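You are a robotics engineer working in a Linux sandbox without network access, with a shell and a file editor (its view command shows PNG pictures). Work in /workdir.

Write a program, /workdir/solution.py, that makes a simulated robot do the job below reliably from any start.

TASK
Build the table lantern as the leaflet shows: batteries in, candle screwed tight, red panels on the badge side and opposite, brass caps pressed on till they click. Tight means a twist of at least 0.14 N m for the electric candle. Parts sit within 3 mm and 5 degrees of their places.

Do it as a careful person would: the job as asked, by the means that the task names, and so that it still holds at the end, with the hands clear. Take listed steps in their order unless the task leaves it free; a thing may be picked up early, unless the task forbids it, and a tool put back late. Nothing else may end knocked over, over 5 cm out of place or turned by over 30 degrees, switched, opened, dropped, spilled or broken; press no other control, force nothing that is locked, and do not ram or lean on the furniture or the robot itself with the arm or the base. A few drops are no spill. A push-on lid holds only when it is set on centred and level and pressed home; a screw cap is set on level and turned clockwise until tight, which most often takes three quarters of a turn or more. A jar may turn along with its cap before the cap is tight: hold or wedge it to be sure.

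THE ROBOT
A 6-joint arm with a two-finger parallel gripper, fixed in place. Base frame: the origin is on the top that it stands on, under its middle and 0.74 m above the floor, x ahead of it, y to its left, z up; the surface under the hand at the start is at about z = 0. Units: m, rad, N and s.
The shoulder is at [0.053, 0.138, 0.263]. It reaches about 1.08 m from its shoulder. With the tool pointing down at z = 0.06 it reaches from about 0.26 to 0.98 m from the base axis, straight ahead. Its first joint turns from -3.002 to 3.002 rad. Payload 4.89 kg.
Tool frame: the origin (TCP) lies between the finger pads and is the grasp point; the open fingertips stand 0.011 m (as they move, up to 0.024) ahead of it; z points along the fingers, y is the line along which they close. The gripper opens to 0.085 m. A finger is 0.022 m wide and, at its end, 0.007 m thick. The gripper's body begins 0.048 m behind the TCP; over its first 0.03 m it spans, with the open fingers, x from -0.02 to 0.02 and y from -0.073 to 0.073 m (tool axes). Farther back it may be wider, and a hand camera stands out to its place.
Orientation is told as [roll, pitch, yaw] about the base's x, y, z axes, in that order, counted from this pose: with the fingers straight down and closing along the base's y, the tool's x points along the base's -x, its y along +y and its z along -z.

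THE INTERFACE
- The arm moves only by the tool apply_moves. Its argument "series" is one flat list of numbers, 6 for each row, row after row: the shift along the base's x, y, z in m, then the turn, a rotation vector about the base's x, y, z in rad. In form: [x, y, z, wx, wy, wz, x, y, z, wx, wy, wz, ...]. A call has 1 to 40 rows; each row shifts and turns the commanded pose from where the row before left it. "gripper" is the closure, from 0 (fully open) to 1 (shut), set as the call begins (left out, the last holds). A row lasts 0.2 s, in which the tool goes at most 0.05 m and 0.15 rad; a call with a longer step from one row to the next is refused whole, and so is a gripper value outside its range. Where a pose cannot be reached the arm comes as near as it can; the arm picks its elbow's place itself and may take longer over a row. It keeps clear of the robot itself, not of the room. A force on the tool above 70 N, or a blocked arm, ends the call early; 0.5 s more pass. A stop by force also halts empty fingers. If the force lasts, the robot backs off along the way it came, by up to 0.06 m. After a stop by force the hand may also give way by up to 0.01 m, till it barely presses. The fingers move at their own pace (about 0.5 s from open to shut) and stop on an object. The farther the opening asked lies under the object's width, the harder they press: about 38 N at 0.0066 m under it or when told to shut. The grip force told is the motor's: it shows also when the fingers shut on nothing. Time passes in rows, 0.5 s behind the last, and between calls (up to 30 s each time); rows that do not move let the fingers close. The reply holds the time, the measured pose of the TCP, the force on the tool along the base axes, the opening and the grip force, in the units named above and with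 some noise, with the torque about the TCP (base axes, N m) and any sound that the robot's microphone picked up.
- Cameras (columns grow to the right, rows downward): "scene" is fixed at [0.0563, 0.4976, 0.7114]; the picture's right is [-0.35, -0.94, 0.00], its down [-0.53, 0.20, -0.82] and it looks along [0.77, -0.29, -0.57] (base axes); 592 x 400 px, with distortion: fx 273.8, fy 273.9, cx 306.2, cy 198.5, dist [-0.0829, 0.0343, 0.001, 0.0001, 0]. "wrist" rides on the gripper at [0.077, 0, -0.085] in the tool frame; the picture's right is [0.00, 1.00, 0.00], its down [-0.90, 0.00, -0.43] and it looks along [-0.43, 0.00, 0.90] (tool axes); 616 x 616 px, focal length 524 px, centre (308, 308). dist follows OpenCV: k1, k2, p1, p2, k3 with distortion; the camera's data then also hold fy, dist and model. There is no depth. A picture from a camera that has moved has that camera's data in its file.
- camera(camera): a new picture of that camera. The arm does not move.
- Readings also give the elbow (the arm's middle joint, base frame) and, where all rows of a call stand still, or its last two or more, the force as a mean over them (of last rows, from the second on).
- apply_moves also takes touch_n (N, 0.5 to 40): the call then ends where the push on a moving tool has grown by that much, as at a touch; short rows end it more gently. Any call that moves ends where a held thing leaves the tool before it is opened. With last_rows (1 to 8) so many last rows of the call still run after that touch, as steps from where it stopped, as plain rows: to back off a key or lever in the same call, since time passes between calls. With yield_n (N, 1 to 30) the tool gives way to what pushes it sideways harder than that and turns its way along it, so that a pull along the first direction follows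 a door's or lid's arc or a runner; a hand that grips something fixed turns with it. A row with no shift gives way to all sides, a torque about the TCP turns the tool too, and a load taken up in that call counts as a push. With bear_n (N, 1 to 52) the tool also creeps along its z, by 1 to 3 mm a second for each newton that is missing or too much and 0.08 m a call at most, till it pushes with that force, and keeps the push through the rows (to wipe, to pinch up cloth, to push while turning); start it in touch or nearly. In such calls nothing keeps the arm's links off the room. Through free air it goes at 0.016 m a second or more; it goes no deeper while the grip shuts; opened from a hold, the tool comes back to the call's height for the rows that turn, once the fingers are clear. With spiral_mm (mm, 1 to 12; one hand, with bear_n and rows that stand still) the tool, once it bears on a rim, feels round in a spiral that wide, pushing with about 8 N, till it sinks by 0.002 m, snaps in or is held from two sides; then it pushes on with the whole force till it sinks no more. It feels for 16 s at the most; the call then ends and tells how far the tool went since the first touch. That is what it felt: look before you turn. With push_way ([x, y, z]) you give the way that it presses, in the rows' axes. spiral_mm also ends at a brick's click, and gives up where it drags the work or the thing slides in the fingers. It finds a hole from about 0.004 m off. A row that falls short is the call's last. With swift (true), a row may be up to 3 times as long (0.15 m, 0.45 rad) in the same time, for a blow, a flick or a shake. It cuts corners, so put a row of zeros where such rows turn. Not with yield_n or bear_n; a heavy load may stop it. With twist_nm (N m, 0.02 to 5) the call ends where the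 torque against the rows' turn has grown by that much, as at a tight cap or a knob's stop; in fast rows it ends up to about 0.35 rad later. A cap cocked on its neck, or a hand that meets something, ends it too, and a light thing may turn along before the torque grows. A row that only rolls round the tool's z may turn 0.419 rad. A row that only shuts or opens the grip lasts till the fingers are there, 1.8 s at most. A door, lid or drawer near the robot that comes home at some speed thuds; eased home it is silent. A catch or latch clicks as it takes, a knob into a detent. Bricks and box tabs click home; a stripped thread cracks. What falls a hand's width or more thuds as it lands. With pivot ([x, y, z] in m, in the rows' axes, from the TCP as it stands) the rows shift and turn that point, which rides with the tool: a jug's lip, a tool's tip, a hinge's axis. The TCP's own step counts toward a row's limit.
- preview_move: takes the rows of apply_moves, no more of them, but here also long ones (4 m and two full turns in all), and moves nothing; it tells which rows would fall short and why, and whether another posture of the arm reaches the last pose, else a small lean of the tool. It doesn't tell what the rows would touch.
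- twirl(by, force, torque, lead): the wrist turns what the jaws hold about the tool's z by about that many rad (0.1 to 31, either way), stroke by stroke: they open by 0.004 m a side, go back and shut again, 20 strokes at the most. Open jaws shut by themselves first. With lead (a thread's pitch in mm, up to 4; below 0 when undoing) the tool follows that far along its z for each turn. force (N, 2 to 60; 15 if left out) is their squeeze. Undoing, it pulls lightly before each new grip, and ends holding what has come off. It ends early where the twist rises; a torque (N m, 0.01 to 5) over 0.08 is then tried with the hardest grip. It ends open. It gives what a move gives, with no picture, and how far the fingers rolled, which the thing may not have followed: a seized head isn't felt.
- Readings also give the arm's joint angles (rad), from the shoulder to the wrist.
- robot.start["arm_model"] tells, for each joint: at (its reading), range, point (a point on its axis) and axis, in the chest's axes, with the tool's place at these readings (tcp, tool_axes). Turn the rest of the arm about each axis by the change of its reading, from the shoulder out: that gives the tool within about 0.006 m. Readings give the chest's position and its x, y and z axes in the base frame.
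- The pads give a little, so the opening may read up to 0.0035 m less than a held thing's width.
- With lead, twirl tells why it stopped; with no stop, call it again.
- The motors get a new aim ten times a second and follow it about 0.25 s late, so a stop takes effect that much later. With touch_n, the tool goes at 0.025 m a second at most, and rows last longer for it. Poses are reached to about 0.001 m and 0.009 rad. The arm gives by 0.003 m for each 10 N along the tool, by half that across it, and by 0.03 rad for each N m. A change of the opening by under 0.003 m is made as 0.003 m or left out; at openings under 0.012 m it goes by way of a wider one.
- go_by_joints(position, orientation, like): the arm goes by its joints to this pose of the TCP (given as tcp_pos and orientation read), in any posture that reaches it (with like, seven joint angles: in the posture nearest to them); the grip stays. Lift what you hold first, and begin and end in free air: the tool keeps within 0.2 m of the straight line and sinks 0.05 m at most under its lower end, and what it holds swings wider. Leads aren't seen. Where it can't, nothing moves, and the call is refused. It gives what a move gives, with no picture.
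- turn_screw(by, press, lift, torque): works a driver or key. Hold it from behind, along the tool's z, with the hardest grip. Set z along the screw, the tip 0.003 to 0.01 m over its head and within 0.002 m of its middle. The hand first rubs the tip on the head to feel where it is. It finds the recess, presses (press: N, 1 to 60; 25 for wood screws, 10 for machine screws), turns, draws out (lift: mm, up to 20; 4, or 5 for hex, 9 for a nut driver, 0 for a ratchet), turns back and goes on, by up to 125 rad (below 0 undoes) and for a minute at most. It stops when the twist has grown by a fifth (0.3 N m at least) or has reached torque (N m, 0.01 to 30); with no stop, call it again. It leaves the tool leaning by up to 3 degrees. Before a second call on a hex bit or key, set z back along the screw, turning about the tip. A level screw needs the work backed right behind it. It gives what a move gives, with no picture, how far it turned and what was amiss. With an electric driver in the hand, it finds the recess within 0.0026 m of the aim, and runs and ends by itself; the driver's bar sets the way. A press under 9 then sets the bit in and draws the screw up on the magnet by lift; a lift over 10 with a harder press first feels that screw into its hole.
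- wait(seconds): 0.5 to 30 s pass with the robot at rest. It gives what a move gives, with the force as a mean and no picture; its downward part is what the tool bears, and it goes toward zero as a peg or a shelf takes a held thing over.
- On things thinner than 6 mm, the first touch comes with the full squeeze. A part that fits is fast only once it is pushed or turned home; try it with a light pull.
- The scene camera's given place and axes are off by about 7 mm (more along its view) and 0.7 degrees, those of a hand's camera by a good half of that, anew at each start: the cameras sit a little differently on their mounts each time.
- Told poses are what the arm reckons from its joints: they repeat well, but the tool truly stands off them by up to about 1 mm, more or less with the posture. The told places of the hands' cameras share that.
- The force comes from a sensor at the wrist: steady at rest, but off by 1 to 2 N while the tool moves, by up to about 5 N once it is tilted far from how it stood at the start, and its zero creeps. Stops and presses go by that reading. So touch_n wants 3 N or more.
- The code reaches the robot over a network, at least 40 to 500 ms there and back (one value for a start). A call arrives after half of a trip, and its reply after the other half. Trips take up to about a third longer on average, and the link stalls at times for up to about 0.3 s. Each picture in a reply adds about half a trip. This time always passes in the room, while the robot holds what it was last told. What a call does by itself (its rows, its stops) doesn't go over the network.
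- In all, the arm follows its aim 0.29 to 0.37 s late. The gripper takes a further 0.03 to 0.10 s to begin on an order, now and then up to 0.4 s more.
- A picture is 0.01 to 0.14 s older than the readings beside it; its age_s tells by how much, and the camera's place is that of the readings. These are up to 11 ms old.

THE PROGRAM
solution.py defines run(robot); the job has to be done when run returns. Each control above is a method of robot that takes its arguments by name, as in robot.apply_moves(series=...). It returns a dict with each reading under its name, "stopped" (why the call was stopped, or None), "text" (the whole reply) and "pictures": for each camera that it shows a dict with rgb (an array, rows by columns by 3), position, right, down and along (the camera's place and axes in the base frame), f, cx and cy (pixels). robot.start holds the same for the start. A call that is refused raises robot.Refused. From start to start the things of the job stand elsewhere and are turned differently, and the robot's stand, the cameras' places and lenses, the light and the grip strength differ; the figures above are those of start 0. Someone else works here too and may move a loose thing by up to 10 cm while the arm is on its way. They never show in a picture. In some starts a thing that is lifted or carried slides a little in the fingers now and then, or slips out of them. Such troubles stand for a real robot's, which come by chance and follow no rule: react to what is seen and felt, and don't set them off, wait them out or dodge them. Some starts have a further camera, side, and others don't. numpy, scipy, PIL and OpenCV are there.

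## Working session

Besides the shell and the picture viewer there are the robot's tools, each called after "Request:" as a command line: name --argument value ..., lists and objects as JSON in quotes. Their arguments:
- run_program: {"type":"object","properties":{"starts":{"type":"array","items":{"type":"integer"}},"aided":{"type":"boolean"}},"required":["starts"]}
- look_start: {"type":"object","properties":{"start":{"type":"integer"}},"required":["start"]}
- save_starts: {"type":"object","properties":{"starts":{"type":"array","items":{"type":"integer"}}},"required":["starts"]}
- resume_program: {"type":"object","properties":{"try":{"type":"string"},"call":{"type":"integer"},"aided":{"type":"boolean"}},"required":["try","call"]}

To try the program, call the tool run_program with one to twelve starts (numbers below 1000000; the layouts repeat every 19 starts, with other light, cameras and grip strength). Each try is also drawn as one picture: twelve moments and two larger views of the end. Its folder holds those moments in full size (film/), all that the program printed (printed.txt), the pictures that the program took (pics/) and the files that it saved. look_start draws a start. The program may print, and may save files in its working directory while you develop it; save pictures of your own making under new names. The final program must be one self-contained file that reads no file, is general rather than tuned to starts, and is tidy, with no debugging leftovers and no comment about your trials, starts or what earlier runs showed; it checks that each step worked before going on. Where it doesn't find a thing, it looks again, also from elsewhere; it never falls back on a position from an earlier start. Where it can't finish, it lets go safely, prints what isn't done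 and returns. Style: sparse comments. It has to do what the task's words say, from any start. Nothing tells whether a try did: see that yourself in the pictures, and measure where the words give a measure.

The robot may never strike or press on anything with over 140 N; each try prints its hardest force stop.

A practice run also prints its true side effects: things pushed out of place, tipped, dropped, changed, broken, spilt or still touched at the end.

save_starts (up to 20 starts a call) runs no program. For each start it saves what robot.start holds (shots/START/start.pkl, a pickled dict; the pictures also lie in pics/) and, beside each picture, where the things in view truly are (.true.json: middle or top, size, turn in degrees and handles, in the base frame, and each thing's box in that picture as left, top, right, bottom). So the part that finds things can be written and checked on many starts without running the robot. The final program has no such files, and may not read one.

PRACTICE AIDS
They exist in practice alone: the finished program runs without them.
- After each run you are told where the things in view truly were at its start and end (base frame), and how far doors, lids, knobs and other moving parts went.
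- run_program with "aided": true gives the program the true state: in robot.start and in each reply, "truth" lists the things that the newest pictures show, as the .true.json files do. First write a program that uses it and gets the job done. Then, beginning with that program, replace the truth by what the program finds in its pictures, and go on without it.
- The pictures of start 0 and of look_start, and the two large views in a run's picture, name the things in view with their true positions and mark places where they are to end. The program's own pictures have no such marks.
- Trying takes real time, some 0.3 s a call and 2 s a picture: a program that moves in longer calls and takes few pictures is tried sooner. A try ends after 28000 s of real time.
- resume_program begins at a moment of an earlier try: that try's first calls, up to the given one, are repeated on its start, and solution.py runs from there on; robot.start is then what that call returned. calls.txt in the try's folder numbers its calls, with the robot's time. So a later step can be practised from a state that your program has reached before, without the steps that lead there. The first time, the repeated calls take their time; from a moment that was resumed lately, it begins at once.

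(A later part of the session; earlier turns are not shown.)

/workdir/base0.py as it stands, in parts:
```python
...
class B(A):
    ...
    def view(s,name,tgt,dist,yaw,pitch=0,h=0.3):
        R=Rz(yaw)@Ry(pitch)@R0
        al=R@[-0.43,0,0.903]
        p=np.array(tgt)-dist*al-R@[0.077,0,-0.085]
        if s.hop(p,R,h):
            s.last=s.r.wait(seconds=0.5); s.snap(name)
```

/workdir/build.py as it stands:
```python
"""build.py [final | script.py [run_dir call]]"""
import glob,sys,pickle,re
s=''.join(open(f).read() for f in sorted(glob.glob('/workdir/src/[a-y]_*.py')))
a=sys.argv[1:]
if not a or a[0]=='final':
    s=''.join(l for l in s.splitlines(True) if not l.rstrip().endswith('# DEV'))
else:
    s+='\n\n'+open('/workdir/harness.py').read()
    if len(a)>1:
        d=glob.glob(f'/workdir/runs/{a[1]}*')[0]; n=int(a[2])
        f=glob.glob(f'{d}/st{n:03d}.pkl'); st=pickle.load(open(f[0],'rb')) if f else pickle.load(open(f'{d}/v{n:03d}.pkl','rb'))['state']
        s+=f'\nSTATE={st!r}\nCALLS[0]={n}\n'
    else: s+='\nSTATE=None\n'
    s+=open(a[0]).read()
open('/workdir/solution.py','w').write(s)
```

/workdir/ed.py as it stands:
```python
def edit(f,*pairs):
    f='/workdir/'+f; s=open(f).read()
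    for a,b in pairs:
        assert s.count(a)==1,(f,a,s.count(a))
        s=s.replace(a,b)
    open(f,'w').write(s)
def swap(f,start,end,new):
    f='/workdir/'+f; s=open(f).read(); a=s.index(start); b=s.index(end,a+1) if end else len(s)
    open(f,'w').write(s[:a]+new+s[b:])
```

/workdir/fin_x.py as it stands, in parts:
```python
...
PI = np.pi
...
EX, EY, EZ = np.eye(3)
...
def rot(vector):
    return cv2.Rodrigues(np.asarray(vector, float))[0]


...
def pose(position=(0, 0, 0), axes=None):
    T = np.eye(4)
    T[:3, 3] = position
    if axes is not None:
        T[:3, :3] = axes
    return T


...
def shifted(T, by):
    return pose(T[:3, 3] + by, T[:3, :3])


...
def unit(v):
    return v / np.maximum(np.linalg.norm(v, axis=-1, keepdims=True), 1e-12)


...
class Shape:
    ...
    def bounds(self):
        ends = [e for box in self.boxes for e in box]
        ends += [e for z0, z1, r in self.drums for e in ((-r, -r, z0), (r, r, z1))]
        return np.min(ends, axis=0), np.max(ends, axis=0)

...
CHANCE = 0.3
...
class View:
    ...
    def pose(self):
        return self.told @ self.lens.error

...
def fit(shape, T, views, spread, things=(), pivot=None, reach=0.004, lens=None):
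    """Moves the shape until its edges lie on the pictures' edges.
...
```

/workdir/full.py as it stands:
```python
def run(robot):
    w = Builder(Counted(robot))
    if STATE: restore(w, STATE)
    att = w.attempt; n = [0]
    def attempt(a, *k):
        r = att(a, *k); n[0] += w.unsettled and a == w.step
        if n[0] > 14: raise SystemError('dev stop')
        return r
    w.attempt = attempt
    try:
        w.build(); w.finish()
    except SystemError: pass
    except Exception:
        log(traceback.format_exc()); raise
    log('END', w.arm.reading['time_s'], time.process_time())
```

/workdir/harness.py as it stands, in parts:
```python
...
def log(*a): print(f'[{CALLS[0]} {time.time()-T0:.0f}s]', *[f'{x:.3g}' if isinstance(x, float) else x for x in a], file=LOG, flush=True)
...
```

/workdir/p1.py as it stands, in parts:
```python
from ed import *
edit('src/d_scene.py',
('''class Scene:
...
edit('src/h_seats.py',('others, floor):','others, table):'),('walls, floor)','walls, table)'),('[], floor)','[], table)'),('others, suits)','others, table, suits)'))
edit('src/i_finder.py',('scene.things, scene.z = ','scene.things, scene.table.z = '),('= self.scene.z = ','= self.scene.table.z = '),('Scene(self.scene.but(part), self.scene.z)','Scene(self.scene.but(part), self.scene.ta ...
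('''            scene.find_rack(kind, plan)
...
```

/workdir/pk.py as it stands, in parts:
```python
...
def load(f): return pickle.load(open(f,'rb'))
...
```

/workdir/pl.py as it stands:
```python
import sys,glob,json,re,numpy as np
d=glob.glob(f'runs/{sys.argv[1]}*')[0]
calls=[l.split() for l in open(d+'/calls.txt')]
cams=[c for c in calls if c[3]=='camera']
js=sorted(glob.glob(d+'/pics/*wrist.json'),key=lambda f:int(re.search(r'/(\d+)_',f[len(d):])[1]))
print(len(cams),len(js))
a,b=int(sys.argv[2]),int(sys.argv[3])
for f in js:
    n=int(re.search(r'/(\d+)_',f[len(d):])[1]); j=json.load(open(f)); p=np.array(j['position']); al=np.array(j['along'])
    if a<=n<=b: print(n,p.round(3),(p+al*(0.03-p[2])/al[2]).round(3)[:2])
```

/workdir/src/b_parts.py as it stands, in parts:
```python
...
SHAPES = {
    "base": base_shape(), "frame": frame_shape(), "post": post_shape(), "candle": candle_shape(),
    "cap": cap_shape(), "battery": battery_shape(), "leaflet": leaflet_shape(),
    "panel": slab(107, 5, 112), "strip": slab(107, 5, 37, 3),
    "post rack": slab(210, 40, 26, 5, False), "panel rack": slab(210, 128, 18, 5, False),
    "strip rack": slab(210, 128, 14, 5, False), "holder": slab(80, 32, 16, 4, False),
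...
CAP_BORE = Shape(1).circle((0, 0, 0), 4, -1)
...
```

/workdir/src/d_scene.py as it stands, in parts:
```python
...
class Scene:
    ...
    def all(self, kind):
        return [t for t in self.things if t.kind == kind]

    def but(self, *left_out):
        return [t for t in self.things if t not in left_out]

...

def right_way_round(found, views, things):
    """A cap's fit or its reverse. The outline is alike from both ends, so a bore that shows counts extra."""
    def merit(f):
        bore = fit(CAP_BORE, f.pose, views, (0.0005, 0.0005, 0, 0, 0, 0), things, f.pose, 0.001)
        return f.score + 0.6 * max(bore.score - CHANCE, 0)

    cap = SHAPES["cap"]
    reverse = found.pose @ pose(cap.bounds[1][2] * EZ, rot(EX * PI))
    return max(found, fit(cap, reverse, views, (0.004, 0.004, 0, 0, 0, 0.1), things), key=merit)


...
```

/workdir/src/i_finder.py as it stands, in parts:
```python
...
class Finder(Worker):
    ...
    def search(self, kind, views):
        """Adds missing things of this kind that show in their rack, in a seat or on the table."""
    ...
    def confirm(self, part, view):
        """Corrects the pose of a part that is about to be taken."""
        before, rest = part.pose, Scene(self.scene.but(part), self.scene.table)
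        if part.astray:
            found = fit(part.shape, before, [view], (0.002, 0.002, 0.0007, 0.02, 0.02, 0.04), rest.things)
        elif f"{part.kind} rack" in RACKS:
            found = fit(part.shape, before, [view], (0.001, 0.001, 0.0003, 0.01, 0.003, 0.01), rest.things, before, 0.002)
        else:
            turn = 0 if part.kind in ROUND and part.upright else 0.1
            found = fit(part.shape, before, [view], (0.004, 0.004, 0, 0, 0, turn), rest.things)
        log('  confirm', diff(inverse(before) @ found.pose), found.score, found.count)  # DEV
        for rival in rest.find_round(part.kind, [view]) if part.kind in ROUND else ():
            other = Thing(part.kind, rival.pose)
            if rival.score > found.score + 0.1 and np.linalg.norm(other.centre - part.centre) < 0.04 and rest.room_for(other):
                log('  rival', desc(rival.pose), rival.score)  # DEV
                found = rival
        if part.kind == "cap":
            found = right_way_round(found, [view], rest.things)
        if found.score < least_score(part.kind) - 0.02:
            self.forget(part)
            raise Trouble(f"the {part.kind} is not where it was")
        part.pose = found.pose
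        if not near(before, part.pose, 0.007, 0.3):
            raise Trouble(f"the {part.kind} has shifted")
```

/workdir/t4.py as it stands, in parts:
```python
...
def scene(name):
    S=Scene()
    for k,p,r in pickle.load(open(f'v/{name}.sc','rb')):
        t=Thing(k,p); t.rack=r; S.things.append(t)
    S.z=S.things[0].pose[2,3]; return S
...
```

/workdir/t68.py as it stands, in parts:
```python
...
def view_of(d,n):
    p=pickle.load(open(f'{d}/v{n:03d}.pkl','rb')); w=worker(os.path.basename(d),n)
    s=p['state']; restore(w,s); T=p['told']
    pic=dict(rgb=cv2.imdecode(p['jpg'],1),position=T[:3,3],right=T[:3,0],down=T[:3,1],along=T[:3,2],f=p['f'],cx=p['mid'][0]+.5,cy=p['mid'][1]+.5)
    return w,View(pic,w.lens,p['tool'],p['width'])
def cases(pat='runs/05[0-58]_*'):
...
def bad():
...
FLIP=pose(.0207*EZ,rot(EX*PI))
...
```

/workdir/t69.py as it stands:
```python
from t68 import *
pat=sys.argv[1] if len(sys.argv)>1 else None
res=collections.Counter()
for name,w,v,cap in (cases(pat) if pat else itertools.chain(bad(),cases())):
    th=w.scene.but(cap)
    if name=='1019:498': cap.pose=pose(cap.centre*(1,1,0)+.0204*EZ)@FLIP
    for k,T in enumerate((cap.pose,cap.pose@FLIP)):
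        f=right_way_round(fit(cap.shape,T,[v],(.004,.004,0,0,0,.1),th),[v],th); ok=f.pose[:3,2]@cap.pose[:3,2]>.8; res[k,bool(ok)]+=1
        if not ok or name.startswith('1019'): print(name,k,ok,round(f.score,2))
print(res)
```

Request:
run_program --starts '[1019,204,205,206]' --aided true

```text
start 1019: the program ran to its end; ended at 206 s after 76 calls; force stops 0; side effects: none; picture: runs/081_start1019/film.png
truly, at the start (base frame, m): lantern base middle [0.721, -0.385, 0.048], turned 85.0 degrees; lantern battery middle [0.665, -0.246, 0.045], turned 69.0 degrees; lantern battery middle [0.653, -0.173, 0.045], turned -110.0 degrees; grooved post middle [0.54, -0.148, 0.122], turned 90.0 degrees; grooved post middle [0.54, -0.092, 0.122], turned 180.0 degrees; grooved post middle [0.54, -0.038, 0.122], turned 90.0 degrees; grooved post middle [0.54, 0.017, 0.122], turned 0.0 degrees; red paper panel middle [0.58, -0.665, 0.08], turned 180.0 degrees; lattice strip middle [0.745, -0.663, 0.043], turned 180.0 degrees; blue paper panel middle [0.58, -0.61, 0.08], turned -180.0 degrees; lattice strip middle [0.745, -0.608, 0.043], turned 180.0 degrees; red paper panel middle [0.58, -0.555, 0.08], turned 180.0 degrees; lattice strip middle [0.745, -0.553, 0.043], turned 180.0 degrees; blue paper panel middle [0.58, -0.495, 0.08], turned -180.0 degrees; lattice strip middle [0.745, -0.498, 0.043], turned 180.0 degrees; lantern top frame middle [0.707, 0.007, 0.045], turned -61.0 degrees
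truly, at the end (base frame, m): lantern base middle [0.721, -0.385, 0.048], turned 85.0 degrees; lantern battery middle [0.665, -0.246, 0.045], turned 69.0 degrees; lantern battery middle [0.653, -0.173, 0.045], turned -110.0 degrees; grooved post middle [0.54, -0.148, 0.122], turned 90.0 degrees; grooved post middle [0.54, -0.092, 0.122], turned 180.0 degrees; grooved post middle [0.54, -0.038, 0.122], turned 90.0 degrees; grooved post middle [0.54, 0.017, 0.122], turned 0.0 degrees; red paper panel middle [0.58, -0.665, 0.08], turned 180.0 degrees; lattice strip middle [0.745, -0.663, 0.043], turned 180.0 degrees; blue paper panel middle [0.58, -0.61, 0.08], turned -180.0 degrees; lattice strip middle [0.745, -0.608, 0.043], turned 180.0 degrees; red paper panel middle [0.58, -0.555, 0.08], turned 180.0 degrees; lattice strip middle [0.745, -0.553, 0.043], turned 180.0 degrees; blue paper panel middle [0.58, -0.495, 0.08], turned -180.0 degrees; lattice strip middle [0.745, -0.498, 0.043], turned 180.0 degrees; lantern top frame middle [0.707, 0.007, 0.045], turned -61.0 degrees
ok0.7 ok0.5 ok0.4 ok0.8 ok0.1

start 204: the program ran to its end; ended at 235 s after 83 calls; force stops 0; side effects: none; picture: runs/081_start204/film.png
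truly, at the start (base frame, m): lantern base middle [0.741, -0.263, 0.048], turned -72.0 degrees; lantern battery middle [0.675, 0.121, 0.045], turned 56.0 degrees; lantern battery middle [0.699, -0.139, 0.045], turned 109.0 degrees; grooved post middle [0.59, -0.148, 0.122], turned 90.0 degrees; grooved post middle [0.59, -0.092, 0.122], turned 180.0 degrees; grooved post middle [0.59, -0.038, 0.122], turned 90.0 degrees; grooved post middle [0.59, 0.017, 0.122], turned 0.0 degrees; red paper panel middle [0.63, -0.665, 0.08], turned 180.0 degrees; lattice strip middle [0.795, -0.663, 0.043], turned 180.0 degrees; blue paper panel middle [0.63, -0.61, 0.08], turned -180.0 degrees; lattice strip middle [0.795, -0.608, 0.043], turned 180.0 degrees; red paper panel middle [0.63, -0.555, 0.08], turned 180.0 degrees; lattice strip middle [0.795, -0.553, 0.043], turned 180.0 degrees; blue paper panel middle [0.63, -0.495, 0.08], turned -180.0 degrees; lattice strip middle [0.795, -0.498, 0.043], turned 180.0 degrees; lantern top frame middle [0.81, 0.013, 0.045], turned 92.0 degrees
truly, at the end (base frame, m): lantern base middle [0.741, -0.263, 0.048], turned -72.0 degrees; lantern battery middle [0.675, 0.121, 0.045], turned 56.0 degrees; lantern battery middle [0.699, -0.139, 0.045], turned 109.0 degrees; grooved post middle [0.59, -0.148, 0.122], turned 90.0 degrees; grooved post middle [0.59, -0.092, 0.122], turned 180.0 degrees; grooved post middle [0.59, -0.038, 0.122], turned 90.0 degrees; grooved post middle [0.59, 0.017, 0.122], turned 0.0 degrees; red paper panel middle [0.63, -0.665, 0.08], turned 180.0 degrees; lattice strip middle [0.795, -0.663, 0.043], turned 180.0 degrees; blue paper panel middle [0.63, -0.61, 0.08], turned -180.0 degrees; lattice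 strip middle [0.795, -0.608, 0.043], turned 180.0 degrees; red paper panel middle [0.63, -0.555, 0.08], turned 180.0 degrees; lattice strip middle [0.795, -0.553, 0.043], turned 180.0 degrees; blue paper panel middle [0.63, -0.495, 0.08], turned -180.0 degrees; lattice strip middle [0.795, -0.498, 0.043], turned 180.0 degrees; lantern top frame middle [0.81, 0.013, 0.045], turned 92.0 degrees
ok0.5 ok0.0 ok0.0 ok0.4

start 205: the program ran to its end; ended at 225 s after 98 calls; force stops 0; side effects: none; picture: runs/081_start205/film.png
truly, at the start (base frame, m): lantern base middle [0.67, -0.324, 0.048], turned 72.0 degrees; lantern battery middle [0.546, -0.188, 0.045], turned 18.0 degrees; lantern battery middle [0.87, -0.393, 0.045], turned 156.0 degrees; grooved post middle [0.59, -0.148, 0.122], turned 90.0 degrees; grooved post middle [0.59, -0.092, 0.122], turned 180.0 degrees; grooved post middle [0.59, -0.038, 0.122], turned 90.0 degrees; grooved post middle [0.59, 0.017, 0.122], turned 0.0 degrees; red paper panel middle [0.63, -0.665, 0.08], turned 180.0 degrees; lattice strip middle [0.795, -0.663, 0.043], turned 180.0 degrees; blue paper panel middle [0.63, -0.61, 0.08], turned -180.0 degrees; lattice strip middle [0.795, -0.608, 0.043], turned 180.0 degrees; red paper panel middle [0.63, -0.555, 0.08], turned 180.0 degrees; lattice strip middle [0.795, -0.553, 0.043], turned 180.0 degrees; blue paper panel middle [0.63, -0.495, 0.08], turned -180.0 degrees; lattice strip middle [0.795, -0.498, 0.043], turned 180.0 degrees; lantern top frame middle [0.758, 0.012, 0.045], turned -136.0 degrees
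truly, at the end (base frame, m): lantern base middle [0.67, -0.324, 0.048], turned 72.0 degrees; lantern battery middle [0.546, -0.188, 0.045], turned 18.0 degrees; lantern battery middle [0.87, -0.393, 0.045], turned 156.0 degrees; grooved post middle [0.59, -0.148, 0.122], turned 90.0 degrees; grooved post middle [0.59, -0.092, 0.122], turned 180.0 degrees; grooved post middle [0.59, -0.038, 0.122], turned 90.0 degrees; grooved post middle [0.59, 0.017, 0.122], turned 0.0 degrees; red paper panel middle [0.63, -0.665, 0.08], turned 180.0 degrees; lattice strip middle [0.795, -0.663, 0.043], turned 180.0 degrees; blue paper panel middle [0.63, -0.61, 0.08], turned -180.0 degrees; lattice strip middle [0.795, -0.608, 0.043], turned 180.0 degrees; red paper panel middle [0.63, -0.555, 0.08], turned 180.0 degrees; lattice strip middle [0.795, -0.553, 0.043], turned 180.0 degrees; blue paper panel middle [0.63, -0.495, 0.08], turned -180.0 degrees; lattice strip middle [0.795, -0.498, 0.043], turned 180.0 degrees; lantern top frame middle [0.758, 0.012, 0.045], turned -136.0 degrees
ok0.7 ok0.4 ok0.0 ok-0.1 ok0.7 ok0.5 ok0.4 ok0.7

start 206: the program ran to its end; ended at 206 s after 85 calls; force stops 0; side effects: none; picture: runs/081_start206/film.png
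truly, at the start (base frame, m): lantern base middle [0.716, -0.311, 0.048], turned 26.0 degrees; lantern battery middle [0.654, 0.116, 0.045], turned -105.0 degrees; lantern battery middle [0.795, -0.061, 0.045], turned -115.0 degrees; grooved post middle [0.59, -0.148, 0.122], turned 90.0 degrees; grooved post middle [0.59, -0.092, 0.122], turned 180.0 degrees; grooved post middle [0.59, -0.038, 0.122], turned 90.0 degrees; grooved post middle [0.59, 0.017, 0.122], turned 0.0 degrees; red paper panel middle [0.63, -0.665, 0.08], turned 180.0 degrees; lattice strip middle [0.795, -0.662, 0.043], turned 180.0 degrees; blue paper panel middle [0.63, -0.61, 0.08], turned -180.0 degrees; lattice strip middle [0.795, -0.607, 0.043], turned 180.0 degrees; red paper panel middle [0.63, -0.555, 0.08], turned 180.0 degrees; lattice strip middle [0.795, -0.552, 0.043], turned 180.0 degrees; blue paper panel middle [0.63, -0.495, 0.08], turned -180.0 degrees; lattice strip middle [0.795, -0.497, 0.043], turned 180.0 degrees; lantern top frame middle [0.797, 0.093, 0.045], turned -118.0 degrees
truly, at the end (base frame, m): lantern base middle [0.716, -0.311, 0.048], turned 26.0 degrees; lantern battery middle [0.654, 0.116, 0.045], turned -105.0 degrees; lantern battery middle [0.795, -0.061, 0.045], turned -115.0 degrees; grooved post middle [0.59, -0.148, 0.122], turned 90.0 degrees; grooved post middle [0.59, -0.092, 0.122], turned 180.0 degrees; grooved post middle [0.59, -0.038, 0.122], turned 90.0 degrees; grooved post middle [0.59, 0.017, 0.122], turned 0.0 degrees; red paper panel middle [0.63, -0.665, 0.08], turned 180.0 degrees; lattice strip middle [0.795, -0.662, 0.043], turned 180.0 degrees; blue paper panel middle [0.63, -0.61, 0.08], turned -180.0 degrees;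 lattice strip middle [0.795, -0.607, 0.043], turned 180.0 degrees; red paper panel middle [0.63, -0.555, 0.08], turned 180.0 degrees; lattice strip middle [0.795, -0.552, 0.043], turned 180.0 degrees; blue paper panel middle [0.63, -0.495, 0.08], turned -180.0 degrees; lattice strip middle [0.795, -0.497, 0.043], turned 180.0 degrees; lantern top frame middle [0.797, 0.093, 0.045], turned -118.0 degrees
ok0.4 ok0.4 ok0.5 ok0.0 ok0.7 ok0.5 ok0.4
```

```bash
cd /workdir && python3 - <<'E'
from ed import edit
edit('src/d_scene.py',("""    reverse = found.pose @ pose(cap.bounds[1][2] * EZ, rot(EX * PI))
    return max(found, fit(cap, reverse, views, (0.004, 0.004, 0, 0, 0, 0.1), things), key=merit)
""","""    reverse, along = found.pose @ pose(cap.bounds[1][2] * EZ, rot(EX * PI)), found.pose[:3, 2] * (1, 1, 0)
    rivals = [fit(cap, shifted(reverse, 0.002 * k * along), views, (0.004, 0.004, 0, 0, 0, 0.1), things, reach=0.002)
              for k in range(-3, 4)]
    return max(found, *rivals, key=merit)
"""))
E
python3 build.py full.py; cat >> t69.py <<'E'
def merit(f,v,th): return f.score+.6*max(fit(CAP_BORE,f.pose,[v],(.0005,.0005,0,0,0,0),th,f.pose,.001).score-CHANCE,0)
def best(T,v,th): return max(merit(fit(SHAPES['cap'],shifted(T,.002*k*T[:3,2]*(1,1,0)),[v],(.004,.004,0,0,0,.1),th,reach=.002),v,th) for k in range(-3,4))
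def flips():
    for d in sorted(glob.glob('runs/081_*')):
        for l in open(d+'/log.txt'):
            m=re.findall(r'\(([-\d.]+),([-\d.]+),([-\d.]+)\) yaw ([-\d.]+) tilt ([\d.]+)',l) if 'FLIPTEST' in l else None
            if m and float(m[1][4])>80:
                n=int(l[1:].split()[0]); w,v=view_of(d,n); x=np.array(m[1],float); cap=min(w.scene.all('cap'),key=lambda t:np.linalg.norm(t.centre-x[:3]/1e3))
                z=rot(EZ*np.radians(x[3]))[:,0]; cap.pose=pose(x[:3]/1e3,np.c_[np.cross(np.cross(z,EZ),z),np.cross(z,EZ),z]); yield f'{d[5:]}:{n}',w,v,cap
A=[]
for name,w,v,cap in itertools.chain(list(bad())[:2],flips(),cases()):
    th=w.scene.but(cap); f=fit(cap.shape,cap.pose,[v],(.004,.004,0,0,0,.1),th)
    A.append((-f.pose[:3,2]@unit(v.pose[:3,3]-f.pose[:3,3]),merit(f,v,th)-best(f.pose@FLIP,v,th)))
A=np.array(A)
for lo,hi in ((-1,-.6),(-.6,0),(0,.6),(.6,1)): S=A[(A[:,0]>lo)&(A[:,0]<=hi),1]; print(lo,hi,len(S),np.sort(S)[:6].round(2),np.median(S).round(2))
E
timeout 570 python3 t69.py
```

```text
1019:432 0 True 0.63
1019:432 1 True 0.63
1019:464 0 True 0.68
1019:464 1 True 0.68
1019:498 0 True 0.67
1019:498 1 False 0.61
051_start155:438 1 False 0.22
055_start202:380 0 False 0.62
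Counter({(0, True): 136, (1, True): 135, (1, False): 2, (0, False): 1})
-1 -0.6 91 [-0.39  0.08  0.1   0.12  0.13  0.13] 0.22
-0.6 0 27 [0.24 0.26 0.28 0.28 0.29 0.29] 0.33
0 0.6 33 [0.2  0.23 0.25 0.25 0.3  0.32] 0.52
0.6 1 9 [0.12 0.29 0.35 0.41 0.44 0.48] 0.44
```

```bash
cd /workdir && grep -E "^\[(37[7-9]|38[0-6]) " runs/055_start202/log.txt | cut -c1-130; grep -E "^\[(438|439) " runs/051_start155/log.txt | cut -c1-130; python3 - <<'E'
import pickle,cv2,numpy as np
ims=[]
for f in ('runs/055_start202/v380.pkl','runs/055_start202/v383.pkl','runs/051_start155/v438.pkl'):
    im=cv2.imdecode(pickle.load(open(f,'rb'))['jpg'],1)[...,::-1]; ims.append(cv2.resize(im[228:388,228:388],(240,240)))
cv2.imwrite('v/a.png',np.hstack(ims))
E
```

```text
[377 1135s] TAKE cap (570.6,23.8,29.2) yaw 0.7 tilt 90.0 0.773 [-0.18  0.63  1.8   2.06  1.64  2.96]
[380 1141s]   confirm d(0.0,-0.2,-0.2)mm r(-10,0,-0) 0.515 62
[380 1141s]   rival (581.9,24.1,29.2) yaw -179.6 tilt 90.0 0.63
[380 1141s] SETBACK the cap has shifted
[380 1142s] TAKE cap (481.4,23.9,29.2) yaw -81.2 tilt 90.0 2.45 [-0.31  0.4   2.38  2.78  1.57  1.11]
[383 1146s]   confirm d(0.0,-0.4,0.1)mm r(-7,-0,0) 0.777 102
[385 1150s]   gripped 0.018 d(0.4,-0.0,-0.3)mm r(-3,-2,-2) [-0.8  0.2  0.2] 34.3
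[386 1153s] PUT 17 [-0.33  1.1   1.43  4.1   2.37 -0.  ]
[438 849s]   confirm d(0.0,3.6,-1.3)mm r(1,0,0) 0.68 62
```

View /workdir/v/a.png

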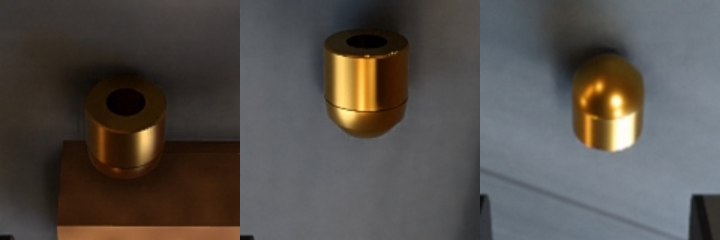

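```bash
cd /workdir && python3 - <<'E'
from ed import edit
edit('src/d_scene.py',("def right_way_round(found, views, things):","def right_way_round(found, view, things):"),
("fit(CAP_BORE, f.pose, views,","fit(CAP_BORE, f.pose, [view],"),
("""    cap = SHAPES["cap"]
    reverse, along = found.pose @ pose(cap.bounds[1][2] * EZ, rot(EX * PI)), found.pose[:3, 2] * (1, 1, 0)
    rivals = [fit(cap, shifted(reverse, 0.002 * k * along), views,""","""    cap, away = SHAPES["cap"], unit((found.pose - view.pose)[:3, 3] * (1, 1, 0))
    reverse = found.pose @ pose(cap.bounds[1][2] * EZ, rot(EX * PI))
    rivals = [fit(cap, shifted(reverse, 0.002 * k * away), [view],"""))
edit('src/i_finder.py',("right_way_round(found, [view], rest.things)","right_way_round(found, view, rest.things)"))
E
python3 build.py full.py; sed -i 's/,th),\[v\],th); ok/,th),v,th); ok/' t69.py; sed -n '1,/^print(res)/p' t69.py > t70.py; timeout 570 python3 t70.py; python3 build.py final; cp solution.py fin_082.py; grep -c -E "DEV|pickle|truth" solution.py
```

```text
1019:432 0 True 0.63
1019:432 1 True 0.63
1019:464 0 True 0.68
1019:464 1 True 0.68
1019:498 0 True 0.67
1019:498 1 True 0.67
051_start155:438 1 False 0.22
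055_start202:380 0 False 0.62
Counter({(0, True): 136, (1, True): 136, (1, False): 1, (0, False): 1})
0
```

Request:
run_program --starts '[1027,1028,1029,1030,1031,1032]'

```text
start 1027: the program ran to its end; ended at 1166 s after 464 calls; force stops 0; side effects: none; picture: runs/082_start1027/film.png
truly, at the start (base frame, m): lantern base middle [0.68, -0.32, 0.048], turned 90.0 degrees; lantern battery middle [0.893, 0.029, 0.045], turned -117.0 degrees; lantern battery middle [0.862, -0.25, 0.045], turned 68.0 degrees; grooved post middle [0.59, -0.148, 0.122], turned 90.0 degrees; grooved post middle [0.59, -0.092, 0.122], turned 180.0 degrees; grooved post middle [0.59, -0.038, 0.122], turned 90.0 degrees; grooved post middle [0.59, 0.017, 0.122], turned 0.0 degrees; red paper panel middle [0.63, -0.665, 0.08], turned 180.0 degrees; lattice strip middle [0.795, -0.662, 0.043], turned 180.0 degrees; blue paper panel middle [0.63, -0.61, 0.08], turned -180.0 degrees; lattice strip middle [0.795, -0.607, 0.043], turned 180.0 degrees; red paper panel middle [0.63, -0.555, 0.08], turned 180.0 degrees; lattice strip middle [0.795, -0.552, 0.043], turned 180.0 degrees; blue paper panel middle [0.63, -0.495, 0.08], turned -180.0 degrees; lattice strip middle [0.795, -0.497, 0.043], turned 180.0 degrees; lantern top frame middle [0.754, 0.057, 0.045], turned 38.0 degrees
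truly, at the end (base frame, m): lantern base middle [0.679, -0.32, 0.048], turned 90.0 degrees; grooved post middle [0.738, -0.378, 0.131], turned 90.0 degrees; grooved post middle [0.738, -0.262, 0.131], turned -180.0 degrees; grooved post middle [0.622, -0.378, 0.131], turned 0.0 degrees; grooved post middle [0.622, -0.262, 0.131], turned -90.0 degrees; red paper panel middle [0.738, -0.32, 0.111], turned 90.0 degrees; lattice strip middle [0.621, -0.32, 0.186], turned -90.0 degrees; blue paper panel middle [0.68, -0.378, 0.111], turned 0.0 degrees; lattice strip middle [0.738, -0.319, 0.186], turned 90.0 degrees; red paper panel middle [0.622, -0.32, 0.111], turned -90.0 degrees; lattice strip middle [0.68, -0.378, 0.186], turned 0.0 degrees; blue paper panel middle [0.68, -0.262, 0.111], turned -180.0 degrees; lattice strip middle [0.68, -0.262, 0.186], turned -180.0 degrees; lantern top frame middle [0.679, -0.319, 0.23], turned 90.0 degrees; electric candle middle [0.679, -0.32, 0.103], turned -96.0 degrees; corner cap middle [0.621, -0.262, 0.228], turned -89.0 degrees
the lantern is built

start 1028: the program ran to its end; ended at 2210 s after 1015 calls; force stops 0; side effects: an knob0 on the floor; picture: runs/082_start1028/film.png
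truly, at the start (base frame, m): lantern base middle [0.694, -0.346, 0.048], turned -115.0 degrees; lantern battery middle [0.67, -0.207, 0.045], turned 152.0 degrees; lantern battery middle [0.805, -0.176, 0.045], turned -50.0 degrees; grooved post middle [0.59, -0.148, 0.122], turned 90.0 degrees; grooved post middle [0.59, -0.092, 0.122], turned 180.0 degrees; grooved post middle [0.59, -0.038, 0.122], turned 90.0 degrees; grooved post middle [0.59, 0.017, 0.122], turned 0.0 degrees; red paper panel middle [0.63, -0.665, 0.08], turned 180.0 degrees; lattice strip middle [0.795, -0.663, 0.043], turned 180.0 degrees; blue paper panel middle [0.63, -0.61, 0.08], turned -180.0 degrees; lattice strip middle [0.795, -0.608, 0.043], turned 180.0 degrees; red paper panel middle [0.63, -0.555, 0.08], turned 180.0 degrees; lattice strip middle [0.795, -0.553, 0.043], turned 180.0 degrees; blue paper panel middle [0.63, -0.495, 0.08], turned -180.0 degrees; lattice strip middle [0.795, -0.498, 0.043], turned 180.0 degrees; lantern top frame middle [0.811, 0.104, 0.045], turned 74.0 degrees
truly, at the end (base frame, m): lantern base middle [0.694, -0.346, 0.048], turned -114.0 degrees; grooved post middle [0.723, -0.423, 0.131], turned 65.0 degrees; grooved post middle [0.771, -0.317, 0.131], turned 156.0 degrees; grooved post middle [0.665, -0.269, 0.131], turned -114.0 degrees; grooved post middle [0.617, -0.375, 0.131], turned -25.0 degrees; red paper panel middle [0.747, -0.37, 0.111], turned 65.0 degrees; lattice strip middle [0.641, -0.322, 0.186], turned -115.0 degrees; blue paper panel middle [0.67, -0.399, 0.111], turned -24.0 degrees; lattice strip middle [0.747, -0.37, 0.186], turned 66.0 degrees; red paper panel middle [0.641, -0.323, 0.111], turned -115.0 degrees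; lattice strip middle [0.67, -0.399, 0.186], turned -24.0 degrees; blue paper panel middle [0.719, -0.293, 0.111], turned -25.0 degrees; lattice strip middle [0.719, -0.294, 0.186], turned -24.0 degrees; lantern top frame middle [0.694, -0.346, 0.23], turned 66.0 degrees; electric candle middle [0.694, -0.346, 0.103], turned 56.0 degrees; corner cap middle [0.666, -0.27, 0.228], turned 110.0 degrees
setback: stopped in row 5: the held thing left the tool; the commanded pose is now the measured one
setback: the cap slipped out of the fingers
setback: a cap is not to be found
setback: the cap slipped out of the fingers
setback: the lantern does not show where it was
setback: a cap is not to be found
setback: the cap is not where it was
setback: a cap is not to be found
setback: a cap is not to be found
setback: a cap is not to be found
setback: a cap is not to be found
setback: a cap is not to be found
setback: a cap is not to be found
setback: a cap is not to be found
setback: a cap is not to be found
setback: a cap is not to be found
setback: a cap is not to be found
setback: a cap is not to be found
setback: a cap is not to be found
setback: a cap is not to be found
setback: a cap is not to be found
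setback: a cap is not to be found
not done: 1 x cap not fitted

start 1029: the program ran to its end; ended at 1217 s after 443 calls; force stops 0; side effects: none; picture: runs/082_start1029/film.png
truly, at the start (base frame, m): lantern base middle [0.66, -0.329, 0.048], turned 171.0 degrees; lantern battery middle [0.545, -0.209, 0.045], turned 152.0 degrees; lantern battery middle [0.847, -0.224, 0.045], turned -47.0 degrees; grooved post middle [0.59, -0.148, 0.122], turned 90.0 degrees; grooved post middle [0.59, -0.092, 0.122], turned 180.0 degrees; grooved post middle [0.59, -0.038, 0.122], turned 90.0 degrees; grooved post middle [0.59, 0.017, 0.122], turned 0.0 degrees; red paper panel middle [0.63, -0.665, 0.08], turned 180.0 degrees; lattice strip middle [0.795, -0.663, 0.043], turned 180.0 degrees; blue paper panel middle [0.63, -0.61, 0.08], turned -180.0 degrees; lattice strip middle [0.795, -0.608, 0.043], turned 180.0 degrees; red paper panel middle [0.63, -0.555, 0.08], turned 180.0 degrees; lattice strip middle [0.795, -0.553, 0.043], turned 180.0 degrees; blue paper panel middle [0.63, -0.495, 0.08], turned -180.0 degrees; lattice strip middle [0.795, -0.498, 0.043], turned 180.0 degrees; lantern top frame middle [0.764, -0.026, 0.045], turned 97.0 degrees
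truly, at the end (base frame, m): lantern base middle [0.659, -0.328, 0.048], turned 171.0 degrees; grooved post middle [0.708, -0.395, 0.131], turned 81.0 degrees; grooved post middle [0.726, -0.28, 0.131], turned 171.0 degrees; grooved post middle [0.593, -0.376, 0.131], turned -9.0 degrees; grooved post middle [0.611, -0.262, 0.131], turned -99.0 degrees; red paper panel middle [0.65, -0.386, 0.111], turned -9.0 degrees; lattice strip middle [0.717, -0.338, 0.186], turned 81.0 degrees; blue paper panel middle [0.717, -0.338, 0.111], turned 81.0 degrees; lattice strip middle [0.651, -0.386, 0.186], turned -9.0 degrees; red paper panel middle [0.669, -0.271, 0.111], turned 171.0 degrees; lattice strip middle [0.669, -0.271, 0.186], turned 171.0 degrees; blue paper panel middle [0.602, -0.319, 0.111], turned -99.0 degrees; lattice strip middle [0.602, -0.32, 0.186], turned -99.0 degrees; lantern top frame middle [0.66, -0.328, 0.23], turned 171.0 degrees; electric candle middle [0.659, -0.328, 0.103], turned 15.0 degrees; corner cap middle [0.708, -0.395, 0.228], turned -99.0 degrees
the lantern is built

start 1030: the program ran to its end; ended at 1637 s after 699 calls; force stops 0; side effects: none; picture: runs/082_start1030/film.png
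truly, at the start (base frame, m): lantern base middle [0.826, -0.351, 0.048], turned -171.0 degrees; lantern battery middle [0.561, -0.338, 0.045], turned 63.0 degrees; lantern battery middle [0.786, -0.14, 0.045], turned 116.0 degrees; grooved post middle [0.59, -0.148, 0.122], turned 90.0 degrees; grooved post middle [0.59, -0.092, 0.122], turned 180.0 degrees; grooved post middle [0.59, -0.038, 0.122], turned 90.0 degrees; grooved post middle [0.59, 0.017, 0.122], turned 0.0 degrees; red paper panel middle [0.63, -0.665, 0.08], turned 180.0 degrees; lattice strip middle [0.795, -0.663, 0.043], turned 180.0 degrees; blue paper panel middle [0.63, -0.61, 0.08], turned -180.0 degrees; lattice strip middle [0.795, -0.608, 0.043], turned 180.0 degrees; red paper panel middle [0.63, -0.555, 0.08], turned 180.0 degrees; lattice strip middle [0.795, -0.553, 0.043], turned 180.0 degrees; blue paper panel middle [0.63, -0.495, 0.08], turned -180.0 degrees; lattice strip middle [0.795, -0.498, 0.043], turned 180.0 degrees; lantern top frame middle [0.782, 0.033, 0.045], turned 77.0 degrees
truly, at the end (base frame, m): lantern base middle [0.826, -0.351, 0.048], turned -170.0 degrees; grooved post middle [0.874, -0.284, 0.131], turned -170.0 degrees; grooved post middle [0.779, -0.418, 0.131], turned 10.0 degrees; grooved post middle [0.759, -0.303, 0.131], turned -80.0 degrees; grooved post middle [0.893, -0.398, 0.131], turned 100.0 degrees; red paper panel middle [0.836, -0.408, 0.111], turned -170.0 degrees; lattice strip middle [0.836, -0.408, 0.186], turned -170.0 degrees; blue paper panel middle [0.769, -0.361, 0.111], turned -80.0 degrees; lattice strip middle [0.817, -0.293, 0.186], turned -170.0 degrees; red paper panel middle [0.816, -0.294, 0.111], turned -170.0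 degrees; lattice strip middle [0.769, -0.361, 0.186], turned -80.0 degrees; blue paper panel middle [0.883, -0.341, 0.111], turned -80.0 degrees; lattice strip middle [0.883, -0.341, 0.186], turned 100.0 degrees; lantern top frame middle [0.826, -0.351, 0.23], turned 10.0 degrees; electric candle middle [0.826, -0.351, 0.103], turned -173.0 degrees; corner cap middle [0.778, -0.418, 0.228], turned -21.0 degrees
setback: the cap slipped out of the fingers
setback: stopped in row 10: the held thing left the tool; the commanded pose is now the measured one
setback: the battery slipped out of the fingers
setback: a battery is not to be found
setback: the battery slipped out of the fingers
setback: stopped in row 5: the held thing left the tool; the commanded pose is now the measured one
setback: the cap slipped out of the fingers
setback: stopped in row 7: the held thing left the tool; the commanded pose is now the measured one
setback: the cap slipped out of the fingers
setback: stopped in row 6: the held thing left the tool; the commanded pose is now the measured one
setback: the cap slipped out of the fingers
setback: stopped in row 24: the held thing left the tool; the commanded pose is now the measured one
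setback: the cap slipped out of the fingers
the lantern is built

start 1031: the program ran to its end; ended at 1228 s after 492 calls; force stops 0; side effects: none; picture: runs/082_start1031/film.png
truly, at the start (base frame, m): lantern base middle [0.613, -0.31, 0.048], turned -173.0 degrees; lantern battery middle [0.796, -0.224, 0.045], turned 29.0 degrees; lantern battery middle [0.878, -0.162, 0.045], turned 173.0 degrees; grooved post middle [0.59, -0.148, 0.122], turned 90.0 degrees; grooved post middle [0.59, -0.092, 0.122], turned 180.0 degrees; grooved post middle [0.59, -0.038, 0.122], turned 90.0 degrees; grooved post middle [0.59, 0.017, 0.122], turned 0.0 degrees; red paper panel middle [0.63, -0.665, 0.08], turned 180.0 degrees; lattice strip middle [0.795, -0.663, 0.043], turned 180.0 degrees; blue paper panel middle [0.63, -0.61, 0.08], turned -180.0 degrees; lattice strip middle [0.795, -0.608, 0.043], turned 180.0 degrees; red paper panel middle [0.63, -0.555, 0.08], turned 180.0 degrees; lattice strip middle [0.795, -0.553, 0.043], turned 180.0 degrees; blue paper panel middle [0.63, -0.495, 0.08], turned -180.0 degrees; lattice strip middle [0.795, -0.498, 0.043], turned 180.0 degrees; lantern top frame middle [0.79, 0.117, 0.045], turned -105.0 degrees
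truly, at the end (base frame, m): lantern base middle [0.613, -0.31, 0.048], turned -172.0 degrees; lantern battery middle [0.605, -0.311, 0.081], turned -144.0 degrees; lantern battery middle [0.621, -0.309, 0.08], turned 1.0 degrees; grooved post middle [0.678, -0.36, 0.131], turned 98.0 degrees; grooved post middle [0.663, -0.245, 0.131], turned -173.0 degrees; grooved post middle [0.563, -0.375, 0.131], turned 8.0 degrees; grooved post middle [0.548, -0.26, 0.131], turned -82.0 degrees; red paper panel middle [0.621, -0.368, 0.111], turned 8.0 degrees; lattice strip middle [0.555, -0.318, 0.186], turned -82.0 degrees; blue paper panel middle [0.671, -0.302, 0.111], turned 98.0 degrees; lattice strip middle [0.671, -0.302, 0.186], turned 98.0 degrees; red paper panel middle [0.605, -0.252, 0.111], turned -172.0 degrees; lattice strip middle [0.62, -0.368, 0.186], turned 8.0 degrees; blue paper panel middle [0.555, -0.317, 0.111], turned -82.0 degrees; lattice strip middle [0.605, -0.252, 0.186], turned -172.0 degrees; lantern top frame middle [0.613, -0.31, 0.23], turned 7.0 degrees
setback: the candle is not where it was
the lantern is built

start 1032: the program ran to its end; ended at 1325 s after 513 calls; force stops 0; side effects: none; picture: runs/082_start1032/film.png
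truly, at the start (base frame, m): lantern base middle [0.736, -0.372, 0.048], turned 68.0 degrees; lantern battery middle [0.892, -0.364, 0.045], turned 2.0 degrees; lantern battery middle [0.886, -0.276, 0.045], turned -49.0 degrees; grooved post middle [0.59, -0.198, 0.122], turned 90.0 degrees; grooved post middle [0.59, -0.142, 0.122], turned 180.0 degrees; grooved post middle [0.59, -0.088, 0.122], turned 90.0 degrees; grooved post middle [0.59, -0.033, 0.122], turned 0.0 degrees; red paper panel middle [0.63, -0.715, 0.08], turned -180.0 degrees; lattice strip middle [0.795, -0.713, 0.043], turned -180.0 degrees; blue paper panel middle [0.63, -0.66, 0.08], turned -180.0 degrees; lattice strip middle [0.795, -0.658, 0.043], turned -180.0 degrees; red paper panel middle [0.63, -0.605, 0.08], turned -180.0 degrees; lattice strip middle [0.795, -0.603, 0.043], turned -180.0 degrees; blue paper panel middle [0.63, -0.545, 0.08], turned -180.0 degrees; lattice strip middle [0.795, -0.548, 0.043], turned -180.0 degrees; lantern top frame middle [0.798, -0.008, 0.045], turned 170.0 degrees
truly, at the end (base frame, m): lantern base middle [0.736, -0.372, 0.048], turned 68.0 degrees; lantern battery middle [0.733, -0.38, 0.08], turned 75.0 degrees; lantern battery middle [0.739, -0.365, 0.08], turned 21.0 degrees; grooved post middle [0.768, -0.448, 0.131], turned 68.0 degrees; grooved post middle [0.812, -0.34, 0.131], turned 158.0 degrees; grooved post middle [0.661, -0.404, 0.131], turned -22.0 degrees; grooved post middle [0.704, -0.296, 0.131], turned -112.0 degrees; red paper panel middle [0.79, -0.393, 0.111], turned 68.0 degrees; lattice strip middle [0.682, -0.351, 0.186], turned -112.0 degrees; blue paper panel middle [0.715, -0.426, 0.111], turned -22.0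 degrees; lattice strip middle [0.79, -0.394, 0.186], turned 68.0 degrees; red paper panel middle [0.682, -0.351, 0.111], turned -112.0 degrees; lattice strip middle [0.715, -0.426, 0.186], turned 158.0 degrees; blue paper panel middle [0.758, -0.318, 0.111], turned -22.0 degrees; lattice strip middle [0.758, -0.318, 0.186], turned -22.0 degrees; lantern top frame middle [0.736, -0.372, 0.23], turned 68.0 degrees
setback: stopped in row 36: the held thing left the tool; the commanded pose is now the measured one
setback: the cap slipped out of the fingers
the lantern is built
```

```bash
cd /workdir; cmp solution.py fin_082.py && echo final; python3 - <<'E'
import glob,cv2,numpy as np
fs=sorted(glob.glob('runs/082_start1028/film/*.png')); print([f.split('/')[-1] for f in fs])
ims=[]
for f in [fs[i] for i in (0,3,5,7,9,11)]:
    im=cv2.resize(cv2.imread(f),(400,270),interpolation=cv2.INTER_AREA); cv2.putText(im,f.split('_')[-1][:-4],(4,18),0,.6,(0,255,255),2); ims.append(im)
cv2.imwrite('v/a.png',np.vstack([np.hstack(ims[:3]),np.hstack(ims[3:])]))
L=[l.split() for l in open('runs/082_start1028/calls.txt')]
print(''.join('c' if l[3]=='camera' else '.' for l in L[:680]))
E
```

```text
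final
['00_0s.png', '01_65s.png', '02_141s.png', '03_239s.png', '04_371s.png', '05_522s.png', '06_813s.png', '07_1060s.png', '08_1307s.png', '09_1609s.png', '10_1882s.png', '11_2210s.png']
...c.c.c.c.c.c.c.c.c.c.c.c.c.c..c..c.c.c.c.c.c.c.c.c.c.c.c.c.c..c....c.....c.....c.................c....c.....c............c.......c.....c.....c..................c.....c......c.....c.c......c.....c......c.....c......c.....c.c.c......c.....c.c......c.....c......c.....c......c......c......c....c.....c......c.....c......c..........c.c..c.....c......c..........c.c..c.....c......c.....c.....c..........c......c.c.c.c...c.c.c.c.c.c.c.c.c.c.c.c..c.....c.c.c.c..c.....c.c.c..c.....c..........c.....c.....c............c.c.c.c.c.c.c.c.c.c....c.c.c.c.c.c.c.c.c.c.c.c..c..c.c.c.c.c.c.c.c.c.c...c.c.c.c.c.c.c.c.c.c.c.c....c.c.c.c.c.c.c.c.c.c.c.c....c.c.c.c.c.c.c.c.c.c.c.c.c.c....c.c.c.c.c.
```

View /workdir/v/a.png

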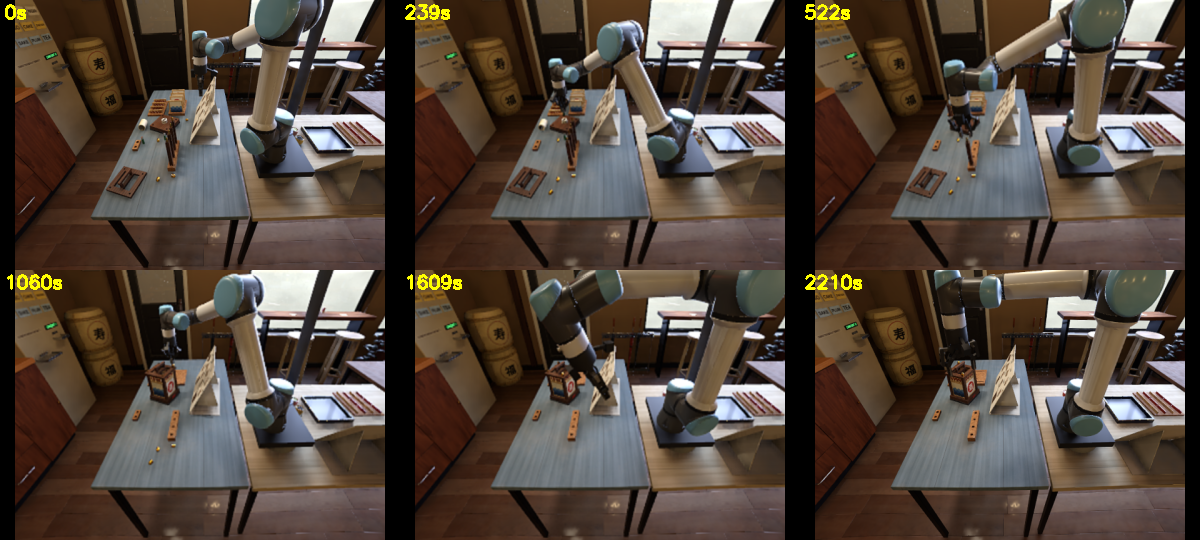

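```bash
cd /workdir && python3 pl.py 082_start1028 395 432; python3 pl.py 082_start1028 500 548 | head -9
```

```text
338 339
395 [ 0.678 -0.257  0.35 ] [ 0.604 -0.39 ]
407 [ 0.297 -0.374  0.5  ] [ 0.416 -0.561]
409 [ 0.28  -0.164  0.499] [ 0.459 -0.299]
412 [0.832 0.177 0.22 ] [0.807 0.089]
418 [ 0.726 -0.276  0.37 ] [ 0.658 -0.427]
426 [ 0.683 -0.062  0.159] [ 0.714 -0.196]
432 [ 0.606 -0.444  0.353] [ 0.655 -0.146]
338 339
501 [0.516 0.075 0.319] [0.653 0.099]
504 [0.545 0.061 0.253] [0.651 0.075]
506 [ 0.716 -0.01   0.253] [0.651 0.075]
509 [0.576 0.076 0.196] [0.654 0.076]
515 [ 0.754 -0.354  0.345] [ 0.692 -0.49 ]
517 [ 0.772 -0.204  0.462] [ 0.673 -0.383]
519 [ 0.531 -0.35   0.463] [ 0.737 -0.345]
522 [ 0.754 -0.355  0.345] [ 0.693 -0.487]
```

```bash
cd /workdir && cat > pl2.py <<'E'
import sys,glob,json,re,numpy as np
d=glob.glob(f'runs/{sys.argv[1]}*')[0]
cams=[c for c in (l.split() for l in open(d+'/calls.txt')) if c[3]=='camera']
js=sorted(glob.glob(d+'/pics/*wrist.json'),key=lambda f:int(re.search(r'/(\d+)_',f[len(d):])[1]))[-len(cams):]
for c,f in zip(cams,js):
    if int(sys.argv[2])<=int(c[0])<=int(sys.argv[3]): print(c[0],c[1],f.split('/')[-1][:-11],np.round(json.load(open(f))['position'],2))
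E
python3 pl2.py 082_start1028 385 418; echo; python3 pl2.py 082_start1028 468 526; sed -n '402,411p' runs/082_start1028/calls.txt | tr '\n' ';'
```

```text
390 1050.5 438 [ 0.62 -0.3   0.37]
401 1072.8 450 [0.74 0.28 0.16]
408 1087.6 457 [0.71 0.31 0.32]
410 1092.7 459 [0.54 0.14 0.32]
412 1098.2 461 [0.77 0.08 0.32]
414 1103.7 463 [0.41 0.1  0.19]
418 1112.0 467 [0.39 0.16 0.53]

468 1216.4 519 [ 0.53 -0.35  0.46]
471 1225.5 522 [ 0.75 -0.35  0.35]
477 1235.8 528 [ 0.76 -0.36  0.37]
488 1259.8 540 [0.42 0.12 0.13]
494 1278.0 546 [ 0.65 -0.22  0.36]
500 1291.2 552 [ 0.67 -0.34  0.37]
513 1315.2 566 [0.42 0.05 0.53]
515 1318.2 568 [0.33 0.24 0.53]
517 1321.0 570 [0.49 0.32 0.51]
519 1323.9 572 [0.57 0.17 0.51]
521 1326.7 574 [0.59 0.   0.51]
523 1329.6 576 [ 0.57 -0.16  0.51]
525 1332.4 578 [ 0.5  -0.31  0.51]
402 1077.4 s apply_moves;403 1079.0 s apply_moves;404 1081.4 s apply_moves;405 1083.5 s apply_moves;406 1085.6 s apply_moves;407 1087.2 s apply_moves;408 1087.6 s camera;409 1092.3 s apply_moves;410 1092.7 s camera;411 1097.8 s apply_moves;
```

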